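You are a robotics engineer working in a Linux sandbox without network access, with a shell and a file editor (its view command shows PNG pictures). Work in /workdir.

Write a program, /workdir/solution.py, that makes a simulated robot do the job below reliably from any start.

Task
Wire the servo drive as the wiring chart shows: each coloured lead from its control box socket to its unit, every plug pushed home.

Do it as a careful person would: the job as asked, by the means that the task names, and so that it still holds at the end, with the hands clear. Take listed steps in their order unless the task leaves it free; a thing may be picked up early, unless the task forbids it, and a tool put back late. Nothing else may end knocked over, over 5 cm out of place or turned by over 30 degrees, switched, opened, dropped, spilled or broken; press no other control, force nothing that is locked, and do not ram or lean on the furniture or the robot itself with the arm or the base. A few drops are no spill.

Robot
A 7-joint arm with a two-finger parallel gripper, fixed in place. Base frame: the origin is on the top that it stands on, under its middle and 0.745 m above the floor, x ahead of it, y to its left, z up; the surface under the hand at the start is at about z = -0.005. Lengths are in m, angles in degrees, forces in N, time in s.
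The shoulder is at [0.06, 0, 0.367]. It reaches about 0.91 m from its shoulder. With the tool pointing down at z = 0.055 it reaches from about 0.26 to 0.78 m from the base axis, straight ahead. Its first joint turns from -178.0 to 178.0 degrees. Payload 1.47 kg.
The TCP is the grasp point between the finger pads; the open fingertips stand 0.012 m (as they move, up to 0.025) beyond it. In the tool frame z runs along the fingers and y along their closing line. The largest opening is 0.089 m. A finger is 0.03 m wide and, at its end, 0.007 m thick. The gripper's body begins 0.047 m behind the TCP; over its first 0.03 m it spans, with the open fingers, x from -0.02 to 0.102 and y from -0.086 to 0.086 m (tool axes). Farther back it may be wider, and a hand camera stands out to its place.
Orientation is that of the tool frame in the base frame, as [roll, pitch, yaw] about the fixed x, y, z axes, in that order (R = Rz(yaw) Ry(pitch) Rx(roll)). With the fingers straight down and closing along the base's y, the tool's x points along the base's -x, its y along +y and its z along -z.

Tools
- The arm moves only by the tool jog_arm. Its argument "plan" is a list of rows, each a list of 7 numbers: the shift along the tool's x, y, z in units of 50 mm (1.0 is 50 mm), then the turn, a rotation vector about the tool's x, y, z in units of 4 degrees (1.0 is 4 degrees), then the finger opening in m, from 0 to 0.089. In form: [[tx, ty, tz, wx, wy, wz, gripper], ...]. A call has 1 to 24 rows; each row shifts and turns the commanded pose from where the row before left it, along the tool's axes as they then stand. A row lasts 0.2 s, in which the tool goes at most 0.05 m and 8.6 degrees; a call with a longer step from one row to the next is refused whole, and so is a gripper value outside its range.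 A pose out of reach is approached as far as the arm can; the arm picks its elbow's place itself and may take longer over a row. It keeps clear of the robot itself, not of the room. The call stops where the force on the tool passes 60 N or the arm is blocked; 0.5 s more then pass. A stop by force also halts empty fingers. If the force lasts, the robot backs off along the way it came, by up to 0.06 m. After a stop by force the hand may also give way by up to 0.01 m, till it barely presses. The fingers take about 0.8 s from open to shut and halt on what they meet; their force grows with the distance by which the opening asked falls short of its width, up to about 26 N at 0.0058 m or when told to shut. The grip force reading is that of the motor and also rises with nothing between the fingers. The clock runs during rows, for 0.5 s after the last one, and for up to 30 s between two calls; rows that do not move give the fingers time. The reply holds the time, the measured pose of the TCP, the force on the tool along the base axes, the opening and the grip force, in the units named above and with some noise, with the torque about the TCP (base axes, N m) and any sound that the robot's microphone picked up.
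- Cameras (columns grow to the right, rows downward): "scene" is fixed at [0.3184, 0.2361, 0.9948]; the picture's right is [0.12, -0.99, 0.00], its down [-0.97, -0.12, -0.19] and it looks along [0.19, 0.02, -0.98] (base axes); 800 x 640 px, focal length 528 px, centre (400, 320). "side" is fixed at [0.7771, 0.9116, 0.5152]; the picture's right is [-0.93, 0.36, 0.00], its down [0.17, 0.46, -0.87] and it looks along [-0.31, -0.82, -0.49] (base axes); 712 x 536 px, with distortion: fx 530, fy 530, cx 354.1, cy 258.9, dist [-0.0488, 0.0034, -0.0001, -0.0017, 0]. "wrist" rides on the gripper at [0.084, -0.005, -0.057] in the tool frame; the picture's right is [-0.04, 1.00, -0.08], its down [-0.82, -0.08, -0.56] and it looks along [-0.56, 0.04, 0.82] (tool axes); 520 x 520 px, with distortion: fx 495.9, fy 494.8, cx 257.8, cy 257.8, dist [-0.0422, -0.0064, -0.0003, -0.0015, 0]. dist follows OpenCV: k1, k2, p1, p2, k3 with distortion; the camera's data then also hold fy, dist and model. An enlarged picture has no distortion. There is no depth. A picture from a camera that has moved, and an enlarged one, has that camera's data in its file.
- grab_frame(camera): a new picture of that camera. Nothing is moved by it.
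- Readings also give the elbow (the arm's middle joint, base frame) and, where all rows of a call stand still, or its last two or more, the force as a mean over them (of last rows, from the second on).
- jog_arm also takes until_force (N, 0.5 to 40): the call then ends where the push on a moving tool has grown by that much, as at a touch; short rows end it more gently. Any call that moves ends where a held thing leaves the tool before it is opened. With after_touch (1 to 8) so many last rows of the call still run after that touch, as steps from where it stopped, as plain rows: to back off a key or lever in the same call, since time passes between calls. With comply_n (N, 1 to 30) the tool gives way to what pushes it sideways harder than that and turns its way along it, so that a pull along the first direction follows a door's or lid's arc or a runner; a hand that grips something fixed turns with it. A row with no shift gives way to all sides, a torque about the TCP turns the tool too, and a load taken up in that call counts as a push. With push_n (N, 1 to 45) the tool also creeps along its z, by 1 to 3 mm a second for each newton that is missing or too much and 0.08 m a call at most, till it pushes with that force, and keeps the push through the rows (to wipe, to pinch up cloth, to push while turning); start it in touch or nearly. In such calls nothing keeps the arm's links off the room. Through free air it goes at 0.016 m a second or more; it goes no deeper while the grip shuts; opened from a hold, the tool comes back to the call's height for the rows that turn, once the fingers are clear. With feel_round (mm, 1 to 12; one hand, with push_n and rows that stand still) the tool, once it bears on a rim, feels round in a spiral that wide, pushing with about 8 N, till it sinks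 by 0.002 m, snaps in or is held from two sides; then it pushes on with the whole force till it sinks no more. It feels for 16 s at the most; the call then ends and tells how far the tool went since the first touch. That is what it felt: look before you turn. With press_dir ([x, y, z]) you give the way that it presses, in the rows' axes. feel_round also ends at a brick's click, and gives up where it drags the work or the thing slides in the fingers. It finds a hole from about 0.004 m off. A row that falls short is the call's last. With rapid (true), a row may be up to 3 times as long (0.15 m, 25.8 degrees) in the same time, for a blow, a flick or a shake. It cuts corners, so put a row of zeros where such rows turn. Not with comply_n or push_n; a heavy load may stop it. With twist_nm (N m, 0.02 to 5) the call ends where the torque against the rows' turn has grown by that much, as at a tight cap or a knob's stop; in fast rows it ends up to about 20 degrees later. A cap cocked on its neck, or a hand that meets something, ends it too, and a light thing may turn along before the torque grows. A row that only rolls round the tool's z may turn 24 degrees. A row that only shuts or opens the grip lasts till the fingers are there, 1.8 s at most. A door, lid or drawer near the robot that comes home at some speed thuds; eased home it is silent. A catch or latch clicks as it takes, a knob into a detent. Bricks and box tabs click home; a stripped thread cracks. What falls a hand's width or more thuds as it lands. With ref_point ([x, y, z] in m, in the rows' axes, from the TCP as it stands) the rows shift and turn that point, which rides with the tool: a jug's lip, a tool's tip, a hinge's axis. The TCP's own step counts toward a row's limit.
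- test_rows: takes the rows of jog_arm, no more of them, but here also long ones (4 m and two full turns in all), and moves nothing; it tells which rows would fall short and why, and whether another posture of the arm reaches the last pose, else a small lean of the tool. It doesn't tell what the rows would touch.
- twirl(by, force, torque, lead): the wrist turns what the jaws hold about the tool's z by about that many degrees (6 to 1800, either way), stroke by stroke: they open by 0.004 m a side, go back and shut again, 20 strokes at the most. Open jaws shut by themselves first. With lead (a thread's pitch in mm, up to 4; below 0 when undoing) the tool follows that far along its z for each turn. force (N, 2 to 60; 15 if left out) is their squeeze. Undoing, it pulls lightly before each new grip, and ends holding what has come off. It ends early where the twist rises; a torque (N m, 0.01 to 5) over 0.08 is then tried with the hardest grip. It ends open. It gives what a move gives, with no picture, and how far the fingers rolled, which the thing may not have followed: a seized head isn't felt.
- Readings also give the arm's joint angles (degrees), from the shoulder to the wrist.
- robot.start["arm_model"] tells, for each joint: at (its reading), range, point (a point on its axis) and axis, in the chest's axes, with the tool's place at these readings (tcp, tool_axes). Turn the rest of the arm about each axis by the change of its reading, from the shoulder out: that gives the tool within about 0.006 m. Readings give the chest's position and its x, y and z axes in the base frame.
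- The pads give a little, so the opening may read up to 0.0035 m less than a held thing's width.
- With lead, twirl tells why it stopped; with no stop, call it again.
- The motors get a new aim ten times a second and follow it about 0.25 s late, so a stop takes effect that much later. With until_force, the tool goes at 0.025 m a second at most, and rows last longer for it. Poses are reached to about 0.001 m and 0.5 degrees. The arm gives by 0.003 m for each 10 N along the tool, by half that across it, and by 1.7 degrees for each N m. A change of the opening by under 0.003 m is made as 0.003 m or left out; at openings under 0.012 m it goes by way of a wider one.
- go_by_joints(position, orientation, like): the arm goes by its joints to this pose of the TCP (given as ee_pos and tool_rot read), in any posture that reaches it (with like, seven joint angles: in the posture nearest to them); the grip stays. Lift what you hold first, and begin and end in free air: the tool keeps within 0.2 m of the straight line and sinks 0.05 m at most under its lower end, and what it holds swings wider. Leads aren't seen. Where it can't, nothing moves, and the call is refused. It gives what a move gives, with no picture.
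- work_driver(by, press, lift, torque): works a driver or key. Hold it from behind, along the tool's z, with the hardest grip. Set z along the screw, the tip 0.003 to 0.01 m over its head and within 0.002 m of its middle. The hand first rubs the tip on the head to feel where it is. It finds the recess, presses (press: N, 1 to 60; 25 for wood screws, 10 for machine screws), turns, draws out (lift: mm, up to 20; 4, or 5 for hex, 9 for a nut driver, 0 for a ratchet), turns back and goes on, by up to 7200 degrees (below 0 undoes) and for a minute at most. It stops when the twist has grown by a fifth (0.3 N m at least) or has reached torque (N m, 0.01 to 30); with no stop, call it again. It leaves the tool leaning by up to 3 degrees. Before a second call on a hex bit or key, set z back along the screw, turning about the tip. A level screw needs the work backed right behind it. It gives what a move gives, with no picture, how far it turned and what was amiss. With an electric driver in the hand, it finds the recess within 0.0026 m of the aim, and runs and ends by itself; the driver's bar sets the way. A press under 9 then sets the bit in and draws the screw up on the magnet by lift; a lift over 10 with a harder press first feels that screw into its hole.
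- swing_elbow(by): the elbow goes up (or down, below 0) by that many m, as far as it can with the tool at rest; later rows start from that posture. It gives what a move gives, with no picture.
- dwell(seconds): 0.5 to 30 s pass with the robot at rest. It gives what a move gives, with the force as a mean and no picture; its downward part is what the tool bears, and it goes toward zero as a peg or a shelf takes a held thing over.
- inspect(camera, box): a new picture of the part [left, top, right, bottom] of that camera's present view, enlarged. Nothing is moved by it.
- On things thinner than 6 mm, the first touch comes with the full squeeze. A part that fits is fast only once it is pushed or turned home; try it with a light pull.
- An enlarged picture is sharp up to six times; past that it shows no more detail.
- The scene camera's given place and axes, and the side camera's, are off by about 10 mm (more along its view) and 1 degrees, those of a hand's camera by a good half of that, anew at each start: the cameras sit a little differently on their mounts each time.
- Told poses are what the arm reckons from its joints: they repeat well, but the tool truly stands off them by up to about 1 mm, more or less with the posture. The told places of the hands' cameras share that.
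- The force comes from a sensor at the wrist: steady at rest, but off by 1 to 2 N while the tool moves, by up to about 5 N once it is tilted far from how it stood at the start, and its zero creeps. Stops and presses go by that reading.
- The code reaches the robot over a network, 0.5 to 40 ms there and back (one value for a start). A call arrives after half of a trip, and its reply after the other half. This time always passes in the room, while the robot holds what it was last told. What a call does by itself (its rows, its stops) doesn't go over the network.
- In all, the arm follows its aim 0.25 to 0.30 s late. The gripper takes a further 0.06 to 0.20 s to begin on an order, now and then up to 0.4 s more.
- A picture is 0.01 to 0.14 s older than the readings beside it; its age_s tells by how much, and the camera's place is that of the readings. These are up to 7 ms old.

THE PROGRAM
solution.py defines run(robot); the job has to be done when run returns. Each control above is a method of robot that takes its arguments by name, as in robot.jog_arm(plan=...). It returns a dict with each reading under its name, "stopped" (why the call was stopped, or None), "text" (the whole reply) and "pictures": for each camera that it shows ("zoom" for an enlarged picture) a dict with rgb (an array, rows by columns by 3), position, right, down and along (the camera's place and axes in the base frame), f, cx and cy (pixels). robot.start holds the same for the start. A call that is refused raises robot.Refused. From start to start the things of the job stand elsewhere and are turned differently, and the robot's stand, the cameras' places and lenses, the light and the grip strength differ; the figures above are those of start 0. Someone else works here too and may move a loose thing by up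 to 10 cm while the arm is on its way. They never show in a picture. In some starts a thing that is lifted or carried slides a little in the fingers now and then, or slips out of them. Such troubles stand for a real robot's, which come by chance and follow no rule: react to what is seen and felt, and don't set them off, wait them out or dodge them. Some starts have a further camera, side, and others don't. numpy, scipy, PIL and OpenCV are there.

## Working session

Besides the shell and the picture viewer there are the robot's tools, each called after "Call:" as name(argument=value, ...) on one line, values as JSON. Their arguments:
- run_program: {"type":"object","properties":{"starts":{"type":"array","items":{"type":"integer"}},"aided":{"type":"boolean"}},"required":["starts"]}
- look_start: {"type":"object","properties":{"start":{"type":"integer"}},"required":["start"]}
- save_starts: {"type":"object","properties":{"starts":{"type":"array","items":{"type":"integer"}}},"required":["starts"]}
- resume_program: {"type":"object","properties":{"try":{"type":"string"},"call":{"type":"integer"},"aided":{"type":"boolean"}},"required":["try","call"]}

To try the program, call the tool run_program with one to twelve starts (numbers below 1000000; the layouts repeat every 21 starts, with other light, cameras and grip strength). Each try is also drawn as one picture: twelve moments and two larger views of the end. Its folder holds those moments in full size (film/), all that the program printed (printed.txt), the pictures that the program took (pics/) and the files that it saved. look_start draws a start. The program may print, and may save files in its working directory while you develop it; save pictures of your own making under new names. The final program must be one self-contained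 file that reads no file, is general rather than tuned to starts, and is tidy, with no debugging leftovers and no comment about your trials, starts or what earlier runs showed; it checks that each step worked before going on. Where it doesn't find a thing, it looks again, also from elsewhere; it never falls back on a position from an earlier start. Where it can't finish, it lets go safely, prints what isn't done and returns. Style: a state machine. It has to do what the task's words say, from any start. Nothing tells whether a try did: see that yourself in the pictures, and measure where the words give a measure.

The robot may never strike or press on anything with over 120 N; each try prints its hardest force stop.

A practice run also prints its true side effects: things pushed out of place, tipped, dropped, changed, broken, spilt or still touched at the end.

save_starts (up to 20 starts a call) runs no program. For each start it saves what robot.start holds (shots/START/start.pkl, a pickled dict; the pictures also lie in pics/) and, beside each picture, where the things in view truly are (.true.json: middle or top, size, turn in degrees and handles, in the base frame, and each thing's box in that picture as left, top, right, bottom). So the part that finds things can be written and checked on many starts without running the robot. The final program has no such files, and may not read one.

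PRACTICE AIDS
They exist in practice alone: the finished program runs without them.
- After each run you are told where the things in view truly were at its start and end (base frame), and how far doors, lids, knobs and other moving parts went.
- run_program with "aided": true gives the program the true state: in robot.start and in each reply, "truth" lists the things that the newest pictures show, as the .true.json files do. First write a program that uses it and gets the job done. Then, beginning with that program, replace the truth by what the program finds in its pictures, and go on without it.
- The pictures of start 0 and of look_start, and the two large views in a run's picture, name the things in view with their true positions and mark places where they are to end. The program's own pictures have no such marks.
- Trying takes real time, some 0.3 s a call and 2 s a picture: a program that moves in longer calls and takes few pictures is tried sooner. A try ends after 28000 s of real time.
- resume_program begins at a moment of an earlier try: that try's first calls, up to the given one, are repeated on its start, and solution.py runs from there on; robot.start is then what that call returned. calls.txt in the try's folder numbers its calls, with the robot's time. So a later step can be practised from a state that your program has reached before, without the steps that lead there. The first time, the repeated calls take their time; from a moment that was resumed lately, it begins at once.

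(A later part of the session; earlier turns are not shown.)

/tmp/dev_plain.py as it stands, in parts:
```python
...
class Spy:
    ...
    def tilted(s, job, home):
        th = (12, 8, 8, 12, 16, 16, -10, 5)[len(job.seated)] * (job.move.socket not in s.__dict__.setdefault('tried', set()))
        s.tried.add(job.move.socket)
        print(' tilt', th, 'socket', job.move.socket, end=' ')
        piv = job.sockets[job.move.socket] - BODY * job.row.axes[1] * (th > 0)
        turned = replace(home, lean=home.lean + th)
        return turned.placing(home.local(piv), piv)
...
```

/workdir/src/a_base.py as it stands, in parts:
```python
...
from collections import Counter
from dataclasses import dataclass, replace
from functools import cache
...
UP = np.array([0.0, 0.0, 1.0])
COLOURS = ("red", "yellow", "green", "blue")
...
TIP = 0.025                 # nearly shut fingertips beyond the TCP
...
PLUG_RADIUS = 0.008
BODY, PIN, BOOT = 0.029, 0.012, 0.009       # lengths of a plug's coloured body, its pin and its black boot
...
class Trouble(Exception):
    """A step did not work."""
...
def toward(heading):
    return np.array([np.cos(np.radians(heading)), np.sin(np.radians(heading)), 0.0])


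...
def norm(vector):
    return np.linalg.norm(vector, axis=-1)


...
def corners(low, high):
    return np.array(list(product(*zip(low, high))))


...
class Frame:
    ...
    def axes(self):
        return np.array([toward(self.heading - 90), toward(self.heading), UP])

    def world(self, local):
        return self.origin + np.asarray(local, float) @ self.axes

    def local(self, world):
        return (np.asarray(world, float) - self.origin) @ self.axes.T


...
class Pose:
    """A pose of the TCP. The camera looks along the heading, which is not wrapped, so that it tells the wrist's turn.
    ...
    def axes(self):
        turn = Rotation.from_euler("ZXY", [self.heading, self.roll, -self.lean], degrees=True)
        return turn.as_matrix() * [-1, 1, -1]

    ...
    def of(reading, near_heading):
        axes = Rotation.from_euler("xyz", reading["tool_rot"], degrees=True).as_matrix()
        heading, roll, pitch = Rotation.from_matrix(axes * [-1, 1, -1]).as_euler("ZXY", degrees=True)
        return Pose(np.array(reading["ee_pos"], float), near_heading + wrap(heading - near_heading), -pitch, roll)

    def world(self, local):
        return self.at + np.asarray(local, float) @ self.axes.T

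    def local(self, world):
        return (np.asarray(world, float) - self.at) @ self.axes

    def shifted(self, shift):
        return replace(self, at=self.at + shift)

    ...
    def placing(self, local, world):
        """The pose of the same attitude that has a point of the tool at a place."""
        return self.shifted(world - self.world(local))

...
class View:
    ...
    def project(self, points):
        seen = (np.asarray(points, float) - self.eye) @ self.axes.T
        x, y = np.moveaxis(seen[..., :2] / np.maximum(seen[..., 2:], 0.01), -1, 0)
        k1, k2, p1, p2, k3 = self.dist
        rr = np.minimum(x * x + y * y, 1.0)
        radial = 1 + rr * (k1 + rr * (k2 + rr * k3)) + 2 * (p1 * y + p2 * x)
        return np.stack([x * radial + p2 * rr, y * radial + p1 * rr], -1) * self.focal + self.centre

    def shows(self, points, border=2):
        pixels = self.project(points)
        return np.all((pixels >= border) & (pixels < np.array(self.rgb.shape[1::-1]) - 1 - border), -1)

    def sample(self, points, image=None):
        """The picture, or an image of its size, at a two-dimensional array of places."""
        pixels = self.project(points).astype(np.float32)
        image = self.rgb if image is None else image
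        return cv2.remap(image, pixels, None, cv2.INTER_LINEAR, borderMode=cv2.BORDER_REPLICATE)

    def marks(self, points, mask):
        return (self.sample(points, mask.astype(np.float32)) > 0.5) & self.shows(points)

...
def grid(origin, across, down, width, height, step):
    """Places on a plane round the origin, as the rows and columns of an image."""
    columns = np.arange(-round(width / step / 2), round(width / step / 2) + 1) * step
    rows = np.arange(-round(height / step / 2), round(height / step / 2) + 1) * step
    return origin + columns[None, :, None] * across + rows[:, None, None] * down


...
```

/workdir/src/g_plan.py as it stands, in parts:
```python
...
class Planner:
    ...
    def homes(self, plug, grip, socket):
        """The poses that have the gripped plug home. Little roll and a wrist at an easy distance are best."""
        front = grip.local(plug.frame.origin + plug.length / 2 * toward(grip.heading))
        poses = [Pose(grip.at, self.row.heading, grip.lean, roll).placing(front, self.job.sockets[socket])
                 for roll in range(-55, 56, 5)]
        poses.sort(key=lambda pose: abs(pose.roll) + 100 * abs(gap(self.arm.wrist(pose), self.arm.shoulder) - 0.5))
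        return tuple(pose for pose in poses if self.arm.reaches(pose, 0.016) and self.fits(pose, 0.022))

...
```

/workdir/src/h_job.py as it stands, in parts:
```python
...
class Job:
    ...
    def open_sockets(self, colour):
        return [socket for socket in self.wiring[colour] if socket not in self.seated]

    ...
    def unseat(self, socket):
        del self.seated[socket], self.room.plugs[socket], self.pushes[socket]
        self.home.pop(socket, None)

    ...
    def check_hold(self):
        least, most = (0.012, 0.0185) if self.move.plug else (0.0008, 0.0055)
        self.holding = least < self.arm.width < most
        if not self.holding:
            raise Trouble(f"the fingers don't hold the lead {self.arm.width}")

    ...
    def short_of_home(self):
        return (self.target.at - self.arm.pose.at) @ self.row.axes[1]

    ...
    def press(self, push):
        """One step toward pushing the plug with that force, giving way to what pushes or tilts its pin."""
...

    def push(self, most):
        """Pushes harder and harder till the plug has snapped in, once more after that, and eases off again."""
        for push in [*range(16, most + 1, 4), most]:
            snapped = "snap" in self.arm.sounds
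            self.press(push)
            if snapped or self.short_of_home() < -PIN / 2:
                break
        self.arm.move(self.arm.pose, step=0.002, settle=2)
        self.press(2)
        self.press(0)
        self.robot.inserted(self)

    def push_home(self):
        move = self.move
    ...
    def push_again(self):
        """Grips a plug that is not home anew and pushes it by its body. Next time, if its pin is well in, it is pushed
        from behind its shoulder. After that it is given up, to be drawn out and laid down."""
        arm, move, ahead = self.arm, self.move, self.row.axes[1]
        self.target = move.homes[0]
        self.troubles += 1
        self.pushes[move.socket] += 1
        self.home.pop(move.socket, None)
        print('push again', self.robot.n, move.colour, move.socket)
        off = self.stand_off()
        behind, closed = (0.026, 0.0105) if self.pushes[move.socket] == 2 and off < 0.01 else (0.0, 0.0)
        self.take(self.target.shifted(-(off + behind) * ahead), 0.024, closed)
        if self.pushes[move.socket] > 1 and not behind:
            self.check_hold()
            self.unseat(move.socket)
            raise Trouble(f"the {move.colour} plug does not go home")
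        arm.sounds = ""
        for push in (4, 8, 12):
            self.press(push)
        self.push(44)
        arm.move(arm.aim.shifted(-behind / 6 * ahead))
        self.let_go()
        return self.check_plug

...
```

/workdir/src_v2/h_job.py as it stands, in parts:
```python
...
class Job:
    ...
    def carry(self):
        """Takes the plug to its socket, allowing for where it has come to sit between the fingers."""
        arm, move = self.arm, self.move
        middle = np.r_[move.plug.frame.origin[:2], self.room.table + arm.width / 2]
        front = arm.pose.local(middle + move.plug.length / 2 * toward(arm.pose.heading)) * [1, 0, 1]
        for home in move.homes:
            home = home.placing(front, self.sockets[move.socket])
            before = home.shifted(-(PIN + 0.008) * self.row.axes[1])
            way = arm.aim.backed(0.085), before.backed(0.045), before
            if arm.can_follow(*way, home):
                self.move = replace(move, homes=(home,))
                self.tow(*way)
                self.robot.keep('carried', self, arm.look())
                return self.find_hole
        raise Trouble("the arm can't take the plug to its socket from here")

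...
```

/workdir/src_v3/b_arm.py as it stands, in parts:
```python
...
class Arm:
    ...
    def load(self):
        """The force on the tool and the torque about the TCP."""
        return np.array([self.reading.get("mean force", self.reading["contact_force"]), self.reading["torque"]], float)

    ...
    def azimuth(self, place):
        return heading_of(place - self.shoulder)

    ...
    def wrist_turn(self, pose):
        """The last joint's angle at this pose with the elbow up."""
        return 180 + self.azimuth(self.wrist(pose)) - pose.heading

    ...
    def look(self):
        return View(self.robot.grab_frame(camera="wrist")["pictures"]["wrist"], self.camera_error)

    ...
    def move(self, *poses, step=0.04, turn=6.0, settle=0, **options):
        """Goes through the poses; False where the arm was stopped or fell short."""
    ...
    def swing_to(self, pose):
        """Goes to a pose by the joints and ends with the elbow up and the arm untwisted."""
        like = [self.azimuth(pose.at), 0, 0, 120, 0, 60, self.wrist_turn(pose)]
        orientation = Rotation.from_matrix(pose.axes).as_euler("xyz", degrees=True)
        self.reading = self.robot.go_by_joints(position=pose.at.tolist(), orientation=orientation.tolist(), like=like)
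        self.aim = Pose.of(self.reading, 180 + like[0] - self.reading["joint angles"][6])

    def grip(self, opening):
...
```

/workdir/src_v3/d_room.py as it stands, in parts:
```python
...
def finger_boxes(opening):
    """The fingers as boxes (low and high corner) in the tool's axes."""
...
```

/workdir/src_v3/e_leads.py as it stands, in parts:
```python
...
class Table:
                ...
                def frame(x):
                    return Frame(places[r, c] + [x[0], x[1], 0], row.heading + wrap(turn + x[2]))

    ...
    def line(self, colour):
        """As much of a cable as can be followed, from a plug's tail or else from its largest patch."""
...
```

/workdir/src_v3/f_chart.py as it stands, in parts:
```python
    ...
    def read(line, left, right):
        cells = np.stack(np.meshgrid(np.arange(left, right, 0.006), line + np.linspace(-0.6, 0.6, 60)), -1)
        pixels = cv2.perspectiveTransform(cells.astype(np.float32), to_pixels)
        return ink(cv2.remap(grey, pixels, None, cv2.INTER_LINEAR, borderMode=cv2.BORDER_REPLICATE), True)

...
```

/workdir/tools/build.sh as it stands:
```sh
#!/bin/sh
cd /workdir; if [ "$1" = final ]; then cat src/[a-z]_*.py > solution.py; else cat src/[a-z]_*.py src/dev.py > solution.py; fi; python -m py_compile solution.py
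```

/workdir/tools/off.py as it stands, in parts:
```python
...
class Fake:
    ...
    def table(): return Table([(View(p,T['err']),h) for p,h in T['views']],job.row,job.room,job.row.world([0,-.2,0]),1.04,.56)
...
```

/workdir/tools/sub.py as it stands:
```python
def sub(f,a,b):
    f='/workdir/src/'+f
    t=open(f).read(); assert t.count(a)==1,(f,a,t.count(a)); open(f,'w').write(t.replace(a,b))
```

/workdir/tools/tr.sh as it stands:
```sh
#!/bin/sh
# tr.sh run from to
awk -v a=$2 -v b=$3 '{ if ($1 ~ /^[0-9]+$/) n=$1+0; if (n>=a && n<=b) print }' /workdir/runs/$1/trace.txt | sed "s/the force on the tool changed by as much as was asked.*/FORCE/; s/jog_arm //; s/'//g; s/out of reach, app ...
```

```bash
cd /workdir && tools/tr.sh 021_start27 578 594 330; tools/tr.sh 021_start39 26 32 200; grep -l "found no way" runs/*/trace.txt
```

```text
  578 {plan: 3} 991.0 [0.5019, -0.1106, 0.048] [179.9, -6.4, -138.4] F [0.2, 0.4, 0.2] g 0.016 q [-12, 32, -1, 127, -11, 26, 136] []
  579 {plan: 5} 992.6 [0.5019, -0.1106, 0.0475] [179.7, -6.2, -138.6] F [-3.5, -2.5, 1.6] g 0.016 q [-12, 32, 0, 127, -11, 26, 135] []
  580 {plan: 5} 994.2 [0.5021, -0.1105, 0.0475] [179.7, -6.3, -138.8] F [-5.1, -4.2, 1.0] g 0.016 q [-12, 32, -1, 126, -10, 26, 136] []
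  581 {plan: 5} 995.8 [0.5022, -0.1099, 0.0464] [179.9, -6.3, -139.2] F [-6.5, -5.1, 0.6] g 0.016 q [-12, 32, -1, 127, -11, 26, 136] []
  582 {plan: 5} 997.3 [0.5025, -0.1094, 0.045] [179.8, -6.1, -139.8] F [-7.3, -7.2, -0.9] g 0.016 q [-12, 32, -1, 126, -10, 26, 136] []
  583 {plan: 4} 998.7 [0.5028, -0.109, 0.0442] [179.7, -6.2, -139.9] F [-8.2, -8.0, -1.4] g 0.016 q [-12, 32, -1, 126, -10, 26, 136] []
FOUND 17.0 tipped 10.2 [  0.5  -6.5 -15.6]
STATE push_home
  584 {plan: 4} 1000.1 [0.5034, -0.1081, 0.0425] [179.6, -5.5, -140.2] F [-8.5, -9.5, -3.5] g 0.016 q [-13, 32, 0, 126, -9, 25, 136] []
  585 {plan: 5} 1001.7 [0.5054, -0.1064, 0.0398] [179.6, -4.7, -140.4] F [-9.0, -8.7, -5.5] g 0.016 q [-13, 33, 0, 126, -9, 24, 136] []
  586 {plan: 6} 1003.4 [0.5064, -0.1054, 0.0391] [179.7, -3.0, -140.5] F [-15.2, -12.0, -0.8] g 0.016 q [-14, 33, 1, 127, -8, 22, 134] []
  587 {plan: 6} 1005.2 [0.5094, -0.1028, 0.0372] [179.7, 1.4, -141.4] F [-15.6, -13.0, -1.0] g 0.016 q [-19, 33, 5, 129, -4, 17, 131] []
  588 {plan: 6} 1007.0 [0.5107, -0.1022, 0.0369] [179.2, 3.3, -140.8] F [-19.0, -13.0, 6.8] g 0.016 q [-22, 33, 7, 130, -3, 16, 128] []
  589 {plan: 6} 1008.8 [0.5117, -0.1024, 0.038] [179.5, 2.3, -138.7] F [-25.6, -19.6, 1.6] g 0.016 q [-21, 33, 6, 129, -4, 17, 127] []
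  590 {plan: 5} 1009.8 [0.5118, -0.1026, 0.0384] [179.3, 2.6, -138.8] F [-0.1, 0.3, 0.4] g 0.016 q [-21, 33, 7, 129, -4, 17, 127] [stops so far: 1, the hardest at 60 N, stopped in row 3: the force on the tool passed its limit at 60 N (the readings are from after the stop); the c]
  591 {plan: 13} 1012.7 [0.5138, -0.1049, 0.0386] [179.0, 2.6, -139.2] F [-1.7, -0.9, 1.4] g 0.016 q [-21, 33, 7, 128, -3, 18, 126] [stops so far: 2, the hardest at 60 N, stopped in row 13: the force on the tool passed its limit at 60 N (the readings are from after the stop); the ]
  592 {plan: 3} 1013.9 [0.5138, -0.105, 0.0386] [179.0, 2.6, -139.3] F [-0.9, 0.0, 1.3] g 0.016 q [-21, 33, 7, 128, -3, 18, 127] [stops so far: 2, the hardest at 60 N]
  593 {plan: 4} 1015.3 [0.5138, -0.105, 0.0386] [179.0, 2.6, -139.3] F [-0.7, 0.0, 1.3] g 0.016 q [-21, 33, 7, 128, -3, 18, 127] [stops so far: 2, the hardest at 60 N]
  594 {plan: 4} 1016.6 [0.5132, -0.1043, 0.0384] [179.0, 2.5, -139.4] F [0.0, 0.3, 0.6] g 0.016 q [-21, 33, 7, 128, -3, 18, 127] [stops so far: 2, the hardest at 60 N]
INSERT 594 red 0 roll 0 first [  0.4 -10.9  -0.5] end [ 3.4  6.4 -5.2  8.7 -0.7] max 33.5 
[[  6.     0.4  -10.9   -0.5   -0.7   -5.6    1.7    0.06  -0.     0.4    0.2   16.  ]
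 [  9.     0.4  -10.8   -0.6   -0.3   -6.2    0.     0.07  -0.01   0.5   -0.1   16.  ]
 [ 12.     0.4  -10.8   -0.6   -0.8  -10.7    1.5    0.08   0.01   1.    -0.6   16.  ]
 [ 14.     0.4  -10.3   -1.4   -0.5  -12.8    0.6    0.09   0.02   1.4   -0.5   16.  ]
 [ 14.     0.4  -10.2   -1.5   -0.1  -13.3    0.     0.1    0.02   1.7   -0.6   16.  ]
 [  6.    -0.5  -10.6    0.6   -0.6   -5.7    2.2    0.06   0.01   0.3   -0.3   16.  ]
 [  9.    -0.4  -10.5    0.6    0.3   -6.6    0.1    0.06   0.01   0.5   -0.5   16.  ]
 [ 12.    -0.4  -10.5    0.4   -0.9  -11.2    1.9    0.05   0.02   0.9   -0.3   16.  ]
 [ 14.    -0.4  -10.4   -0.2   -0.   -12.1    1.4    0.07   0.02   0.8   -0.5   16.  ]
 [ 14.    -0.2  -10.2   -0.6   -0.9  -13.1    0.6    0.07   0.03   1.4   -0.3   16.  ]
 [  6.     0.1   -9.6   -0.9   -1.1   -6.     1.2    0.04  -0.04   0.3   -0.3   16.  ]
 [  9.     0.2   -9.6   -1.     0.2   -6.9    0.     0.1    0.01   0.2   -0.5   16.  ]
 [ 12.     0.4   -9.3   -1.3   -0.5  -10.8    0.5    0.12   0.01   0.9   -0.8   16.  ]
 [ 14.     0.3   -8.5   -2.5   -0.1  -11.8   -0.4    0.12  -0.01   1.6   -0.9   16.  ]
 [ 14.     0.4   -8.3   -2.7   -0.1  -12.1   -1.1    0.15   0.01   2.3   -0.8   16.  ]
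 [  6.     0.3   -9.9   -0.9   -0.1   -5.     0.8    0.04   0.02   0.2   -0.2   16.  ]
 [  9.     0.3   -9.8   -1.2   -0.9   -7.6    2.2    0.05  -0.03   0.4    0.    16.  ]
 [ 12.     0.2   -9.5   -1.5   -0.7   -9.9    1.4    0.08   0.03   0.4   -0.3   16.  ]
 [ 14.     0.2   -9.3   -1.8   -0.5  -11.     0.5    0.09   0.01   0.8   -0.3   16.  ]
 [ 14.     0.2   -8.7   -2.7   -0.2  -13.1   -0.4    0.08   0.03   1.3   -0.3   16.  ]
 [  6.     0.1   -9.4   -0.2   -0.4   -5.2    1.8    0.07  -0.01   0.2   -0.2   16.  ]
 [  9.     0.2   -9.4   -0.3    0.1   -6.3    1.     0.05   0.01   0.4   -0.4   16.  ]
 [ 12.     0.5   -9.2   -0.9   -0.1  -10.1    1.2    0.06  -0.01   0.8   -0.3   16.  ]
 [ 14.     0.5   -8.9   -1.3    0.5  -12.3    0.2    0.1    0.02   0.9   -0.4   16.  ]
 [ 14.     0.3   -8.5   -1.7    0.5  -13.5   -0.4    0.1    0.04   1.6   -0.5   16.  ]
 [  6.    -0.3   -8.7   -0.7   -0.1   -4.4    1.2    0.08   0.01   0.6   -0.1   16.  ]
 [  9.    -0.4   -8.8   -0.4   -0.4   -7.     0.8    0.09   0.03   0.7   -0.2   16.  ]
 [ 12.    -0.3   -8.5   -1.2   -0.5   -9.6    1.     0.1    0.03   1.2   -0.1   16.  ]
 [ 14.    -0.4   -7.8   -2.6   -0.   -11.5   -0.5    0.13   0.04   1.5    0.    16.  ]
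 [ 14.    -0.3   -7.5   -3.4    0.2  -12.6   -1.2    0.14   0.04   2.6   -0.    16.  ]
 [  6.     0.4   -7.9   -0.6   -0.5   -4.8    1.1    0.02  -0.03  -0.     0.    16.  ]
 [  9.     0.5   -7.7   -0.6   -0.3   -7.1    0.5    0.02  -0.03  -0.1   -0.2   16.  ]
 [ 12.     0.4   -7.2   -1.7   -0.5   -8.8    0.2    0.04  -0.03  -0.1   -0.6   16.  ]
 [ 14.     0.5   -6.6   -3.     0.4  -10.8   -1.2    0.05  -0.03   0.1   -1.2   16.  ]
 [ 14.     0.4   -6.1   -3.9    0.7  -12.1   -1.7    0.07  -0.03  -0.    -1.3   16.  ]
 [ 16.     0.3   -4.9   -5.2    1.6  -13.3   -3.7    0.09   0.01   0.7   -1.6   16.  ]
 [ 20.     0.4   -2.1   -7.5    0.4  -13.2   -5.4    0.21   0.     1.5   -1.8   16.  ]
 [ 24.     0.4   -0.4   -7.4   -1.   -19.7   -1.5    0.56  -0.13   3.2   -1.9   16.  ]
 [ 28.     1.     4.4   -7.    -0.7  -20.4   -0.9    0.92   0.11   7.6   -2.8   16.  ]
 [ 32.     1.     6.    -6.3   -3.2  -27.8    5.5   -0.43   0.22   9.5   -2.1   16.  ]
 [ 36.     0.7    6.5   -5.7   -2.2  -33.5    3.8    1.34   0.19   8.5   -0.    16.  ]
 [ 40.     1.     6.5   -5.1   -0.3   -0.4   -0.    -0.05  -0.01   8.8   -0.1   16.  ]
 [ 40.     4.2    6.5   -4.9   -4.   -32.6   12.8   -0.23  -0.1    8.8   -0.5   16.  ]
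 [  2.     4.3    6.4   -4.9   -0.5   -1.1    0.9   -0.02   0.     8.8   -0.6   16.  ]
 [  0.     3.4    6.4   -5.2    0.    -0.4    0.1   -0.03   0.     8.7   -0.7   16.  ]]
  26 grab_frame {camera: scene} []
  27 {plan: 8} 32.6 [0.195, -0.2675, 0.4675] [-179.8, 0.1, 179.3] F [-0.2, -0.1, 0.3] g 0.0889 q [64, 44, -148, 123, 22, 96, 91] []
  28 grab_frame {camera: scene} []
  29 {plan: 10} 36.6 [0.3522, -0.0684, 0.4675] [179.8, 0.1, -130.8] F [-0.1, 0.0, 0.3] g 0.0889 q [91, 56, -140, 121, 34, 105, 76] []
  30 grab_frame {camera: scene} []
  31 {plan: 1} 38.6 [0.3519, -0.0689, 0.4675] [179.8, 0.2, -130.9] F [-0.1, 0.1, 0.2] g 0.0889 q [91, 56, -140, 121, 34, 105, 76] []
  32 {plan: 9} 41.0 [0.2623, -0.3722, 0.3005] [179.8, 0.0, -178.8] F [-0.2, 0.0, 0.2] g 0.0889 q [39, 26, -108, 128, 28, 64, 95] []
runs/021_start39/trace.txt
```

```bash
cd /workdir && python - <<'EOF'
import pickle
L=pickle.load(open('runs/021_start39/log.pkl','rb'))
for l in L[:45]:
    if l['name']=='go_by_joints': print(l['n'],l['kw'],l['reply']['joint angles'])
EOF
sed -n 20,28p runs/021_start39/calls.txt | cut -c1-250
cat > solution.py <<'EOF'
import numpy as np
def run(robot):
    s=robot.start; print(s['joint angles'], s['ee_pos'], s['tool_rot'])
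    p=np.array(s['ee_pos'])
    for tag,d in (('same',(0,0,0)),('same2',(0,0,0)),('up',(0,0,0.08)),('down',(0,0,-0.08)),('out',(0.03,-0.08,0)),('in',(-0.03,0.06,0))):
        try:
            r=robot.go_by_joints(position=(p+d).tolist(),orientation=s['tool_rot'],like=[-63,0,0,120,0,60,117])
            print(tag,'ok',r['joint angles'],r['t']); break
        except robot.Refused as e: print(tag,e)
EOF
```

```text
4 {'position': [0.26305288339670463, -0.37229015631601187, 0.29999999999999993], 'orientation': [180.0, 0.0, 180.0], 'like': [-61.38047997313377, 0, 0, 120, 0, 60, 118.61952002686624]} [-64.6, -6.9, 3.0, 129.2, 0.4, 57.7, 118.1]
33 {'position': [0.26305288339670463, -0.37229015631601187, 0.29999999999999993], 'orientation': [180.0, 0.0, 180.0], 'like': [-61.38047997313377, 0, 0, 120, 0, 60, 118.61952002686624]} [-63.3, -7.0, 1.9, 129.3, 0.1, 57.5, 118.7]
20 22.7 s grab_frame
21 26.5 s jog_arm
22 26.5 s grab_frame
23 28.4 s jog_arm
24 28.4 s grab_frame
25 29.2 s jog_arm
26 29.3 s grab_frame
27 32.6 s jog_arm
28 32.7 s grab_frame
```

Call:
resume_program(try="021_start39", call=23, aided=true)

```text
start 39: the program ran to its end; ended at 32 s after 1 calls; force stops 0; side effects: none; picture: runs/022_start39/film.png
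truly, at the start (base frame, m): red lead middle [0.263, -0.278, -0.001]; red plug middle [0.39, -0.292, 0.002], turned -123.0 degrees; red plug middle [0.306, -0.37, 0.002], turned -127.0 degrees; blue lead middle [0.224, -0.071, -0.004]; blue plug middle [0.313, 0.006, 0.002], turned -68.0 degrees; blue plug middle [0.333, -0.089, 0.002], turned -89.0 degrees; green lead middle [0.261, -0.266, -0.002]; green plug middle [0.343, -0.17, 0.002], turned -66.0 degrees; green plug middle [0.38, -0.319, 0.002], turned -90.0 degrees; yellow lead middle [0.164, -0.514, -0.004]; yellow plug middle [0.29, -0.448, 0.002], turned -83.0 degrees; yellow plug middle [0.233, -0.601, 0.002], turned -125.0 degrees; wiring chart middle [0.623, -0.464, 0.203], turned -92.0 degrees
truly, at the end (base frame, m): red lead middle [0.263, -0.278, -0.001]; red plug middle [0.39, -0.292, 0.002], turned -123.0 degrees; red plug middle [0.306, -0.37, 0.002], turned -127.0 degrees; blue lead middle [0.224, -0.071, -0.004]; blue plug middle [0.313, 0.006, 0.002], turned -68.0 degrees; blue plug middle [0.333, -0.089, 0.002], turned -89.0 degrees; green lead middle [0.261, -0.266, -0.002]; green plug middle [0.343, -0.17, 0.002], turned -66.0 degrees; green plug middle [0.38, -0.319, 0.002], turned -90.0 degrees; yellow lead middle [0.164, -0.514, -0.004]; yellow plug middle [0.29, -0.448, 0.002], turned -83.0 degrees; yellow plug middle [0.233, -0.601, 0.002], turned -125.0 degrees; wiring chart middle [0.623, -0.464, 0.203], turned -92.0 degrees
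[54.3, 18.5, -121.6, 131.9, 18.7, 59.2, 102.2] [0.2441, -0.3668, 0.2953] [-179.9, 0.4, 179.4]
same ok [-64.1, -9.2, 0.6, 132.5, 0.2, 56.6, 117.1] 31.5
```

```bash
cd /workdir && cat > /tmp/e.py <<'EOF'
exec(open('/workdir/tools/sub.py').read())
sub('b_arm.py','''        """Goes to a pose by the joints and ends with the elbow up and the arm untwisted."""
        like = [self.azimuth(pose.at), 0, 0, 120, 0, 60, self.wrist_turn(pose)]
        orientation = Rotation.from_matrix(pose.axes).as_euler("xyz", degrees=True)
        self.reading = self.robot.go_by_joints(position=pose.at.tolist(), orientation=orientation.tolist(), like=like)
        self.aim = Pose.of(self.reading, 180 + like[0] - self.reading["joint angles"][6])
''','''        """Goes by the joints to a pose, or else to near it, and ends with the elbow up and the arm untwisted."""
        like = [self.azimuth(pose.at), 0, 0, 120, 0, 60, self.wrist_turn(pose)]
        orientation = Rotation.from_matrix(pose.axes).as_euler("xyz", degrees=True).tolist()
        for out, up in product((0, 0.04, 0.08), repeat=2):
            position = pose.at + out * toward(like[0]) + up * UP
            with suppress(self.robot.Refused):
                self.reading = self.robot.go_by_joints(position=position.tolist(), orientation=orientation, like=like)
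                self.aim = Pose.of(self.reading, 180 + like[0] - self.reading["joint angles"][6])
                return
        raise Trouble("the arm finds no way to swing round")
''')
sub('a_base.py','from dataclasses','from contextlib import suppress\nfrom dataclasses')
sub('h_job.py','''    def push(self, most):
        """Pushes harder and harder till the plug has snapped in, once more after that, and eases off again."""
        for push in [*range(16, most + 1, 4), most]:
            snapped = "snap" in self.arm.sounds
            self.press(push)
            if snapped or self.short_of_home() < -PIN / 2:
                break
        self.arm.move(self.arm.pose, step=0.002, settle=2)
''','''    def push(self, most):
        """Pushes harder and harder till the plug has snapped in, once more after that, and eases off again.
        It gives up where the fingers have slid along the plug nearly to the socket."""
        arm = self.arm
        fingertips = np.concatenate([corners(*box) for box in finger_boxes(arm.width)[:2]])
        for push in [*range(16, most + 1, 4), most]:
            snapped = "snap" in arm.sounds
            self.press(push)
            slid = self.row.local(arm.pose.world(fingertips))[:, 1].max() > -0.002
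            if snapped or slid or arm.reading["stopped"]:
                break
        arm.move(arm.pose, step=0.002, settle=2)
''')
sub('h_job.py','''        if self.pushes[move.socket] > 1 and not behind:
            self.check_hold()
            self.unseat(move.socket)
''','''        if not behind and (self.pushes[move.socket] > 1 or arm.width < 1.5 * PLUG_RADIUS):
            self.unseat(move.socket)
            self.check_hold()
''')
EOF
python /tmp/e.py && tools/build.sh && python - <<'EOF'
exec(open('/workdir/tools/load.py').read())
# how far are the fingers from the face at home?
for lean in (4,11,12,19):
    att=Pose(np.zeros(3),0.,lean)
    place=np.array([0,0,0.008])
    pose=att.placing([-0.009,0,TIP],place)
    lowest=min(pose.world(corners(*b))[:,2].min() for b in finger_boxes(0.024)[:2])
    pose=pose.shifted(pose.axes[:,2]*(0.0007-lowest)/pose.axes[2,2])
    f=np.concatenate([corners(*b) for b in finger_boxes(0.016)[:2]])
    print(lean, (pose.world(f)[:,0].max()-BODY/2)*1000)
EOF
```

```text
4 -8.109186034982672
11 -8.048496303004237
12 -8.104220697327266
19 -8.947590300003348
```

```bash
cd /workdir && sed -i 's/\[:, 1\].max() > -0.002$/[:, 1].max() > -0.0025/' src/h_job.py && tools/build.sh && grep -n "slid =" solution.py
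```

```text
1375:            slid = self.row.local(arm.pose.world(fingertips))[:, 1].max() > -0.0025
```

Call:
run_program(starts=[27], aided=true)

```text
start 27: the simulator could not run this start; take another
```

```bash
cd /workdir; ls -dt runs/* | head -4; ls runs/023* 2>/dev/null | head; tail -5 runs/023*/trace.txt 2>/dev/null | cut -c1-200; df -h /workdir | tail -1; du -sh runs
```

```text
runs/023_start27
runs/022_start39
runs/021_start27
runs/021_start39
pics
plan0047.png
plan0057.png
plan0190.png
plan0213.png
plan0320.png
plan0354.png
plan0380.png
printed.txt
side0306.png
  426 jog_arm {'plan': 5} 730.5 [0.4922, -0.1177, 0.0523] [180.0, 9.9, -139.4] F [0.3, 0.2, 0.4] g 0.016 q [-36, 30, 17, 136, 2, 10, 116] []
  427 jog_arm {'plan': 5} 732.9 [0.4904, -0.1182, 0.054] [-180.0, -2.8, -138.8] F [0.5, 0.3, 0.3] g 0.016 q [-17, 29, 1, 131, -8, 22, 131] []
  428 jog_arm {'plan': 3} 734.1 [0.4911, -0.1193, 0.0551] [-180.0, -2.8, -138.8] F [0.4, 0.2, 0.3] g 0.016 q [-17, 29, 1, 131, -8, 22, 131] []
  429 jog_arm {'plan': 10, 'until_force': 3} 736.1 [0.4987, -0.113, 0.055] [-180.0, -2.8, -138.8] F [0.1, -0.3, 0.4] g 0.016 q [-16, 30, 1, 130, -8, 23, 132] ['stopped in row 7: the force on the tool 
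  430 jog_arm {'plan': 3} 737.2 [0.4986, -0.113, 0.055] [-180.0, -2.8, -138.8] F [0.3, -0.1, 0.4] g 0.016 q [-16, 30, 1, 130, -8, 23, 132] []
/dev/vda        252G  8.2G   73G  11% /
6.2G	runs
```

```bash
cd /workdir && cat runs/023_start27/printed.txt; ls -la --time-style=full-iso runs/023_start27 | head -20; grep -E "^(FOUND|INSERT|OFF|TROUBLE)" runs/023_start27/trace.txt | cut -c1-150
```

```text
cal [ -1.8   7.6   6.   -1.9   1.2 -13.5] 44 [ -63.6  -21.2   21.2   63.6 -284.9 -169.7  169.9  285.1]
 tilt 8 socket 1 xxxxxno snap 131 blue 1
push again 135 blue 1
no snap 155 blue 1
push again 160 blue 1
 tilt 10 socket 5 xxxno snap 271 blue 5
push again 275 blue 5
no snap 292 blue 5
push again 297 blue 5
306 push_again: the blue plug does not go home
 tilt 0 socket 5  tilt 10 socket 0 xxxtotal 2276
drwxr-xr-x  4 agent agent   4096 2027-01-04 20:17:09.031100464 +0000 .
drwxr-xr-x 74 agent agent   4096 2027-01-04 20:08:18.847078101 +0000 ..
drwxr-xr-x  2 agent agent  20480 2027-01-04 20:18:30.652184380 +0000 .link
drwxr-xr-x  2 agent agent   4096 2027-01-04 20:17:35.841942157 +0000 pics
-rw-r--r--  1 agent agent 236698 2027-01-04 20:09:07.615080158 +0000 plan0047.png
-rw-r--r--  1 agent agent 235377 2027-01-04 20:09:20.923080720 +0000 plan0057.png
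-rw-r--r--  1 agent agent 235704 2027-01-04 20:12:10.723087882 +0000 plan0190.png
-rw-r--r--  1 agent agent 233134 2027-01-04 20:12:52.787089656 +0000 plan0213.png
-rw-r--r--  1 agent agent 233685 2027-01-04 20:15:09.955095441 +0000 plan0320.png
-rw-r--r--  1 agent agent 232590 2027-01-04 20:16:00.103097556 +0000 plan0354.png
-rw-r--r--  1 agent agent 234957 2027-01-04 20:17:09.039100464 +0000 plan0380.png
-rw-r--r--  1 agent agent    395 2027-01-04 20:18:20.799103491 +0000 printed.txt
-rw-r--r--  1 agent agent 474381 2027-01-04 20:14:44.203094355 +0000 side0306.png
-rw-r--r--  1 agent agent  80575 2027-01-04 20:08:18.853648548 +0000 solution.py
-rw-r--r--  1 agent agent  69882 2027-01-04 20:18:30.647401607 +0000 trace.txt
FOUND 13.6 tipped 10.88 [ -0.1  -6.2 -10.8]
INSERT 131 blue 1 roll 0 first [  0.3 -10.7  -0.5] end [ 0.1  0.3 -2.4 -0.1 -0.1] max 23.3 
OFF blue 1 7.7
OFF blue 1 7.7
INSERT 155 blue 1 roll 0 first [-0.  -7.7  0.2] end [-0.   7.8 -0.9 -2.5  0.1] max 19.6 
OFF blue 1 5.1
OFF blue 1 5.1
INSERT 178 blue 1 roll 0 first [ -0.6 -28.7   0.4] end [  0.7 -21.    1.2  -1.8  -0.9] max 18.9 snap
OFF blue 1 0.1
FOUND 6.8 tipped 1.3599999999999994 [-3.3 -7.5 -6.6]
INSERT 271 blue 5 roll 25 first [ -0.1 -11.6   0.2] end [-1.7  3.5 -3.  -0.2  0.2] max 17.0 
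OFF blue 5 12.7
OFF blue 5 12.7
INSERT 292 blue 5 roll 25 first [ -0.2 -12.8  -0.2] end [-0.3  6.2 -0.3 -3.  -0. ] max 18.8 
OFF blue 5 10.1
OFF blue 5 10.1
TROUBLE the blue plug does not go home
FOUND 0.0 tipped 0.0 [-0.1 -6.7  0.4]
INSERT 343 blue 5 roll 25 first [-0.1 -6.7 -0.1] end [-0.4  4.3 -0.4 -0.  -0.6] max 16.0 snap
OFF blue 5 0.1
```

Call:
run_program(starts=[6,48], aided=true)

```text
start 6: the program ran to its end; ended at 1362 s after 760 calls; force stops 0; side effects: none; picture: runs/024_start6/film.png
truly, at the start (base frame, m): red lead middle [0.486, -0.396, -0.004]; red plug middle [0.507, -0.29, 0.0], turned -43.0 degrees; red plug middle [0.593, -0.338, 0.0], turned -36.0 degrees; blue lead middle [0.349, -0.091, -0.005]; blue plug middle [0.404, 0.004, 0.0], turned -77.0 degrees; blue plug middle [0.475, -0.095, 0.0], turned -51.0 degrees; green lead middle [0.557, -0.239, -0.001]; green plug middle [0.517, -0.186, 0.0], turned -48.0 degrees; green plug middle [0.599, -0.225, 0.0], turned -27.0 degrees; yellow lead middle [0.558, -0.448, -0.005]; yellow plug middle [0.533, -0.317, 0.0], turned -19.0 degrees; yellow plug middle [0.68, -0.4, 0.0], turned -37.0 degrees; wiring chart middle [0.657, 0.047, 0.184], turned -45.0 degrees
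truly, at the end (base frame, m): red lead middle [0.37, -0.076, 0.018]; red plug middle [0.367, 0.066, 0.034], turned -47.0 degrees; red plug middle [0.513, -0.1, 0.035], turned -49.0 degrees; blue lead middle [0.415, -0.139, 0.012]; blue plug middle [0.443, -0.02, 0.035], turned -49.0 degrees; blue plug middle [0.541, -0.132, 0.035], turned -49.0 degrees; green lead middle [0.602, -0.317, 0.024]; green plug middle [0.569, -0.164, 0.034], turned 131.0 degrees; green plug middle [0.743, -0.362, 0.035], turned 131.0 degrees; yellow lead middle [0.554, -0.303, 0.012]; yellow plug middle [0.597, -0.196, 0.035], turned -49.0 degrees; yellow plug middle [0.667, -0.275, 0.035], turned -49.0 degrees; wiring chart middle [0.657, 0.047, 0.184], turned -45.0 degrees
cal [ 5.  -2.7  2.3 -6.5 -5.1  0.3] 42 [ -63.5  -21.2   21.2   63.5 -284.7 -170.   170.   285.2]
 tilt 8 socket 1 no snap 87 blue 1
push again 91 blue 1
 tilt 10 socket 5 xxxno snap 212 blue 5
push again 216 blue 5
 tilt 10 socket 0 xxx tilt 8 socket 4 xxx tilt 11 socket 6 xxxno snap 476 yellow 6
push again 480 yellow 6
 tilt 6 socket 3 x tilt 5 socket 7  tilt 11 socket 2 xxxAll four leads are wired.

start 48: the program ran to its end; ended at 1374 s after 777 calls; force stops 0; side effects: none; picture: runs/024_start48/film.png
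truly, at the start (base frame, m): red lead middle [0.486, -0.396, -0.004]; red plug middle [0.507, -0.29, 0.0], turned -43.0 degrees; red plug middle [0.593, -0.338, 0.0], turned -36.0 degrees; blue lead middle [0.348, -0.092, -0.005]; blue plug middle [0.402, 0.004, 0.0], turned -75.0 degrees; blue plug middle [0.475, -0.094, 0.0], turned -50.0 degrees; green lead middle [0.556, -0.237, -0.001]; green plug middle [0.509, -0.178, 0.0], turned -39.0 degrees; green plug middle [0.599, -0.225, 0.0], turned -27.0 degrees; yellow lead middle [0.558, -0.447, -0.005]; yellow plug middle [0.533, -0.316, 0.0], turned -19.0 degrees; yellow plug middle [0.68, -0.4, 0.0], turned -37.0 degrees
truly, at the end (base frame, m): red lead middle [0.371, -0.076, 0.018]; red plug middle [0.367, 0.066, 0.035], turned -48.0 degrees; red plug middle [0.513, -0.1, 0.035], turned -49.0 degrees; blue lead middle [0.414, -0.139, 0.012]; blue plug middle [0.442, -0.02, 0.035], turned -49.0 degrees; blue plug middle [0.541, -0.132, 0.035], turned -49.0 degrees; green lead middle [0.605, -0.314, 0.027]; green plug middle [0.569, -0.164, 0.034], turned 131.0 degrees; green plug middle [0.742, -0.363, 0.035], turned 131.0 degrees; yellow lead middle [0.556, -0.303, 0.012]; yellow plug middle [0.597, -0.196, 0.035], turned -49.0 degrees; yellow plug middle [0.667, -0.275, 0.035], turned -49.0 degrees; wiring chart middle [0.657, 0.047, 0.184], turned -45.0 degrees
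cal [-0.1 -3.8  1.3  7.8 -1.8 -6.1] 42 [ -63.3  -21.1   21.1   63.4 -284.8 -170.1  170.2  285.1]
 tilt 8 socket 1 x tilt 10 socket 5 xxxno snap 197 blue 5
push again 201 blue 5
 tilt 10 socket 0 xxx tilt 8 socket 4 xno snap 369 red 4
push again 373 red 4
 tilt 11 socket 6 xxxno snap 473 yellow 6
push again 477 yellow 6
 tilt 6 socket 3 x tilt 5 socket 7 no snap 649 green 7
push again 653 green 7
 tilt 11 socket 2 xxxAll four leads are wired.
```

```bash
cd /workdir && cp -r src src_v4 && cp src/dev.py tools/dev_tilt.py && grep -n "robot\.\(note\|keep\|draw\|side\|table_z\|n\b\|pressed\|inserted\|tilted\)\|print(" src/[a-z]_*.py | cut -c1-200
```

```text
src/g_plan.py:247:        self.job.robot.note('MOVES', [(m.colour, m.socket, round(m.cost, 1)) for m in moves])
src/h_job.py:38:            self.robot.note('STATE', state.__name__)
src/h_job.py:42:                print(self.robot.n, end=' '); self.robot.note('TROUBLE', trouble); self.robot.side('trouble')
src/h_job.py:43:                print(f"{state.__name__}: {trouble}")
src/h_job.py:106:                    print('gone', move.colour, socket)
src/h_job.py:109:        self.robot.draw(self, table, views)
src/h_job.py:140:        self.robot.note('row score', score)
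src/h_job.py:158:                self.robot.note('misses', misses.round(1))
src/h_job.py:174:        print('cal', (arm.camera_error * 1000).round(1), len(sightings), (self.row.local([self.sockets[n] for n in range(8)])[:, 0] * 1000).round(1))
src/h_job.py:197:                self.robot.note(self.wiring)
src/h_job.py:211:        self.robot.note('table', self.room.table, self.row.origin[2], self.robot.table_z())
src/h_job.py:226:        self.robot.note('MOVE', move.colour, move.socket)
src/h_job.py:241:                self.move = move; self.robot.keep('lost', self, view)
src/h_job.py:255:            self.robot.keep('met', self, arm.look())
src/h_job.py:263:        self.robot.keep('gripped', self, self.arm.look())
src/h_job.py:300:            home = self.robot.tilted(self, home.placing(front, self.sockets[move.socket]))
src/h_job.py:306:                self.robot.keep('carried', self, arm.look())
src/h_job.py:338:        self.robot.pressed(self, push, pin)
src/h_job.py:360:                    self.robot.note('FOUND', tilt, 'tipped', home.lean - self.target.lean, (offset * 1000).round(1))
src/h_job.py:363:            print('x', end='')
src/h_job.py:382:        self.robot.inserted(self)
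src/h_job.py:404:            self.robot.keep('seated', self, view); self.robot.note('OFF', move.colour, move.socket, reach and round(1000 * (reach - BODY * gap(self.sockets[0], self.sockets[3]) / (3 *
src/h_job.py:428:        print('push again', self.robot.n, move.colour, move.socket)
src/h_job.py:481:        print(f"Not done, not home at both ends: {', '.join(undone)}." if undone else "All four leads are wired.")
```

```bash
cd /workdir && ls -d src* && diff -r src src_v4 && echo same; cat > /tmp/e.py <<'EOF'
import re
exec(open('/workdir/tools/sub.py').read())
sub('h_job.py','home = self.robot.tilted(self, home.placing(front, self.sockets[move.socket]))','home = home.placing(front, self.sockets[move.socket])')
sub('h_job.py','''f"the fingers don't hold the lead {self.arm.width}"''','''"the fingers don't hold the lead"''')
for f in ('g_plan.py','h_job.py'):
    p='/workdir/src/'+f
    out=[]
    for l in open(p):
        if re.search(r"robot\.(note|keep|draw|side|pressed|inserted)\(|print\('",l): continue
        out.append(l)
    open(p,'w').write(''.join(out))
EOF
python /tmp/e.py; cat > src/dev.py <<'EOF'


# ---- development only
import pickle, time, traceback
np.set_printoptions(precision=4, suppress=True, linewidth=200)
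class Spy:
    def __init__(s, robot):
        s._r = robot; s.start = robot.start; s.Refused = robot.Refused; s.n = 0; s.log = []; s.f = open('trace.txt', 'w'); s.truth = robot.start.get('truth', []); s.kept = [dict(tag='start', n=-1, start={**robot.start, 'pictures': {'wrist': robot.start['pictures']['wrist']}})]; s.presses = []; s.picture = None
    def note(s, *a):
        print(*a, file=s.f, flush=True)
    def __getattr__(s, name):
        def call(**kw):
            try: r = getattr(s._r, name)(**kw)
            except s.Refused as e:
                print('refused', s.n, name, e); raise
            s.n += 1
            skip = ('t:', 'ee_pos', 'tool_rot', 'contact_force', 'torque:', 'grip_width', 'gripper_force', 'joint', 'elbow', 'chest', 'taken', 'mean force')
            extra = [l[:110] for l in r['text'].split('\n') if not l.startswith(skip)]
            opts = {k: (len(v) if k == 'plan' else v) for k, v in kw.items() if k not in ('press_dir', 'like', 'position', 'orientation')}
            s.note(' ', s.n, name, opts, *([r['t'], r['ee_pos'], r['tool_rot'], 'F', r['contact_force'], 'g', r['grip_width'], 'q', [round(q) for q in r['joint angles']]] if 'ee_pos' in r else []), extra)
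            s.log.append(dict(n=s.n, name=name, kw=kw, reply={k: v for k, v in r.items() if k != 'pictures'}))
            if r['pictures'] and 'truth' in r: s.truth = r['truth']
            if 'wrist' in r['pictures']: s.picture = r['pictures']['wrist']
            return r
        return call
    def keep(s, tag, job, m):
        s.kept.append(dict(tag=tag, n=s.n, colour=m.colour, socket=m.socket, pose=vars(job.arm.pose), grip=vars(m.grip), way=[vars(p) for p in m.way + m.homes[:1]], plug=m.plug and (m.plug.frame.origin, m.plug.frame.heading, m.plug.length), width=job.arm.width, err=job.arm.camera_error, truth=s.truth, picture=s.picture))
    def draw(s, job, table, views):
        places = grid(job.row.world([0, -0.19, job.room.table - job.row.origin[2]]), job.row.axes[0], -job.row.axes[1], 0.84, 0.56, 0.0015)
        im = np.zeros(places.shape, np.uint8); best = np.full(places.shape[:2], np.inf)
        for view, hand in views:
            off = np.where(view.shows(places) & ~view.marks(places, hand), norm(view.project(places) - view.centre), np.inf)
            im[off < best] = view.sample(places)[off < best]; best = np.minimum(best, off)
        px = lambda p: (int((job.row.local(p)[0] + 0.42) / 0.0015), int((0.09 - job.row.local(p)[1]) / 0.0015))
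        for p in table.plugs:
            cv2.line(im, px(p.frame.origin), px(p.frame.world([0, 0.035, 0])), (255, 0, 255), 1)
        for c in COLOURS:
            for q in table.line(c)[:99 * bool(job.open_sockets(c))]: cv2.circle(im, px(q), 1, (255, 255, 255), -1)
        cv2.imwrite(f'plan{s.n:04d}.png', im[:, :, ::-1])
        s.kept.append(dict(tag='table', n=s.n, row=vars(job.row), sockets=job.sockets, seated=set(job.seated), wiring=job.wiring, z=job.room.table, err=job.arm.camera_error, views=[(v.picture, h) for v, h in views], aim=vars(job.arm.aim)))
    def close(s):
        pickle.dump(s.log, open('log.pkl', 'wb')); pickle.dump(s.kept, open('kept.pkl', 'wb'))
def hook(cls, name):
    def deco(f):
        old = getattr(cls, name)
        def new(self, *a, **k): return f(self, lambda: old(self, *a, **k), *a)
        new.__name__ = name; setattr(cls, name, new)
    return deco
for _n in 'find_row measure_sockets read_chart touch_table survey approach pick lay_out carry find_hole push_home check_plug push_again recover review'.split():
    def _state(job, old, name=_n):
        s, m = job.robot, job.move
        s.note('STATE', name, *((m.colour, m.socket) if m else ()))
        if name == 'push_again': print('push again', s.n, m.colour, m.socket)
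        try: r = old()
        except (Trouble, s.Refused) as e:
            print(s.n, end=' '); s.note('TROUBLE', e)
            if m:
                if name != 'approach': job.arm.look()
                s.keep('trouble', job, m)
            if 'side' in s.start['pictures']: cv2.imwrite(f'side{s.n:04d}.png', s.grab_frame(camera='side')['pictures']['side']['rgb'][:, :, ::-1])
            raise
        if name == 'measure_sockets': s.note('cal', (job.arm.camera_error * 1000).round(1), (job.row.local([job.sockets[n] for n in range(8)])[:, 0] * 1000).round(1))
        if name == 'read_chart': s.note(job.wiring)
        return r
    hook(Job, _n)(_state)
@hook(Table, '__init__')
def _(t, old, views, *a): old(); t.views = views
@hook(Job, 'overview')
def _(job, old):
    t = old(); job.robot.draw(job, t, t.views); return t
@hook(Job, 'unseat')
def _(job, old, socket): print('unseat', job.robot.n, socket); old()
@hook(Job, 'tipped_home')
def _(job, old, tilt):
    p = old(); job.robot.note('TRY', tilt, job.move.homes[0].lean - p.lean)
    if tilt: print('x', end='')
    return p
@hook(Planner, 'moves')
def _(p, old, colour):
    r = old(); p.job.robot.note('MOVES', [(m.colour, m.socket, round(m.cost, 1)) for m in r]); return r
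@hook(Job, 'press')
def _(job, old, push):
    old()
    arm, home, A = job.arm, job.target, job.row.axes
    pin = home.local(job.sockets[job.move.socket] + 0.7 * PIN * A[1])
    f, t = arm.load - job.no_load
    m = t - np.cross(arm.pose.axes @ pin, f)
    job.robot.presses.append((push, *((arm.pose.world(pin) - home.world(pin)) @ A.T * 1000).round(1), *(f @ A.T).round(1), *(m @ A.T)[[0, 2]].round(2), round(arm.pose.lean - home.lean, 1), round(arm.pose.heading - home.heading, 1), arm.width * 1000))
@hook(Job, 'push')
def _(job, old, most):
    old(); s = job.robot
    s.note('INSERT', s.n, job.move.colour, job.move.socket, 'roll', job.move.homes[0].roll, 'first', np.array(s.presses[0][1:4]), 'end', np.array(s.presses[-1])[[1, 2, 3, 9, 10]], 'max', -min(p[5] for p in s.presses), job.arm.sounds)
    s.note(np.array(s.presses)); s.presses = []
    if 'snap' not in job.arm.sounds: print('no snap', s.n, job.move.colour, job.move.socket)
@hook(Job, 'stand_off')
def _(job, old):
    off = old(); job.robot.keep('seated', job, job.move); job.robot.note('OFF', job.move.colour, job.move.socket, round(off * 1000, 1)); return off
_run = run
def run(robot):
    robot = Spy(robot)
    try: _run(robot)
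    finally: robot.close()
EOF
tools/build.sh final && python -m pyflakes solution.py; awk 'length>120{print FILENAME": "FNR": "length}' src/[a-z]_*.py; diff src_v4/h_job.py src/h_job.py | grep '^[<>]' | cut -c1-140
```

```text
src
src_v1
src_v2
src_v3
src_v4
same
src/g_plan.py: 104: 121
src/g_plan.py: 237: 122
src/h_job.py: 158: 122
<             self.robot.note('STATE', state.__name__)
<                 print(self.robot.n, end=' '); self.robot.note('TROUBLE', trouble); self.robot.side('trouble')
<                     print('gone', move.colour, socket)
<         self.robot.draw(self, table, views)
<         self.robot.note('row score', score)
<                 self.robot.note('misses', misses.round(1))
<         print('cal', (arm.camera_error * 1000).round(1), len(sightings), (self.row.local([self.sockets[n] for n in range(8)])[:, 0] * 1000
<                 self.robot.note(self.wiring)
<         self.robot.note('table', self.room.table, self.row.origin[2], self.robot.table_z())
<         self.robot.note('MOVE', move.colour, move.socket)
<                 self.move = move; self.robot.keep('lost', self, view)
<             self.robot.keep('met', self, arm.look())
<         self.robot.keep('gripped', self, self.arm.look())
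<             raise Trouble(f"the fingers don't hold the lead {self.arm.width}")
>             raise Trouble("the fingers don't hold the lead")
<             home = self.robot.tilted(self, home.placing(front, self.sockets[move.socket]))
>             home = home.placing(front, self.sockets[move.socket])
<                 self.robot.keep('carried', self, arm.look())
<         self.robot.pressed(self, push, pin)
<                     self.robot.note('FOUND', tilt, 'tipped', home.lean - self.target.lean, (offset * 1000).round(1))
<             print('x', end='')
<         self.robot.inserted(self)
<             self.robot.keep('seated', self, view); self.robot.note('OFF', move.colour, move.socket, reach and round(1000 * (reach - BODY *
<         print('push again', self.robot.n, move.colour, move.socket)
python3.13: No module named pyflakes
```

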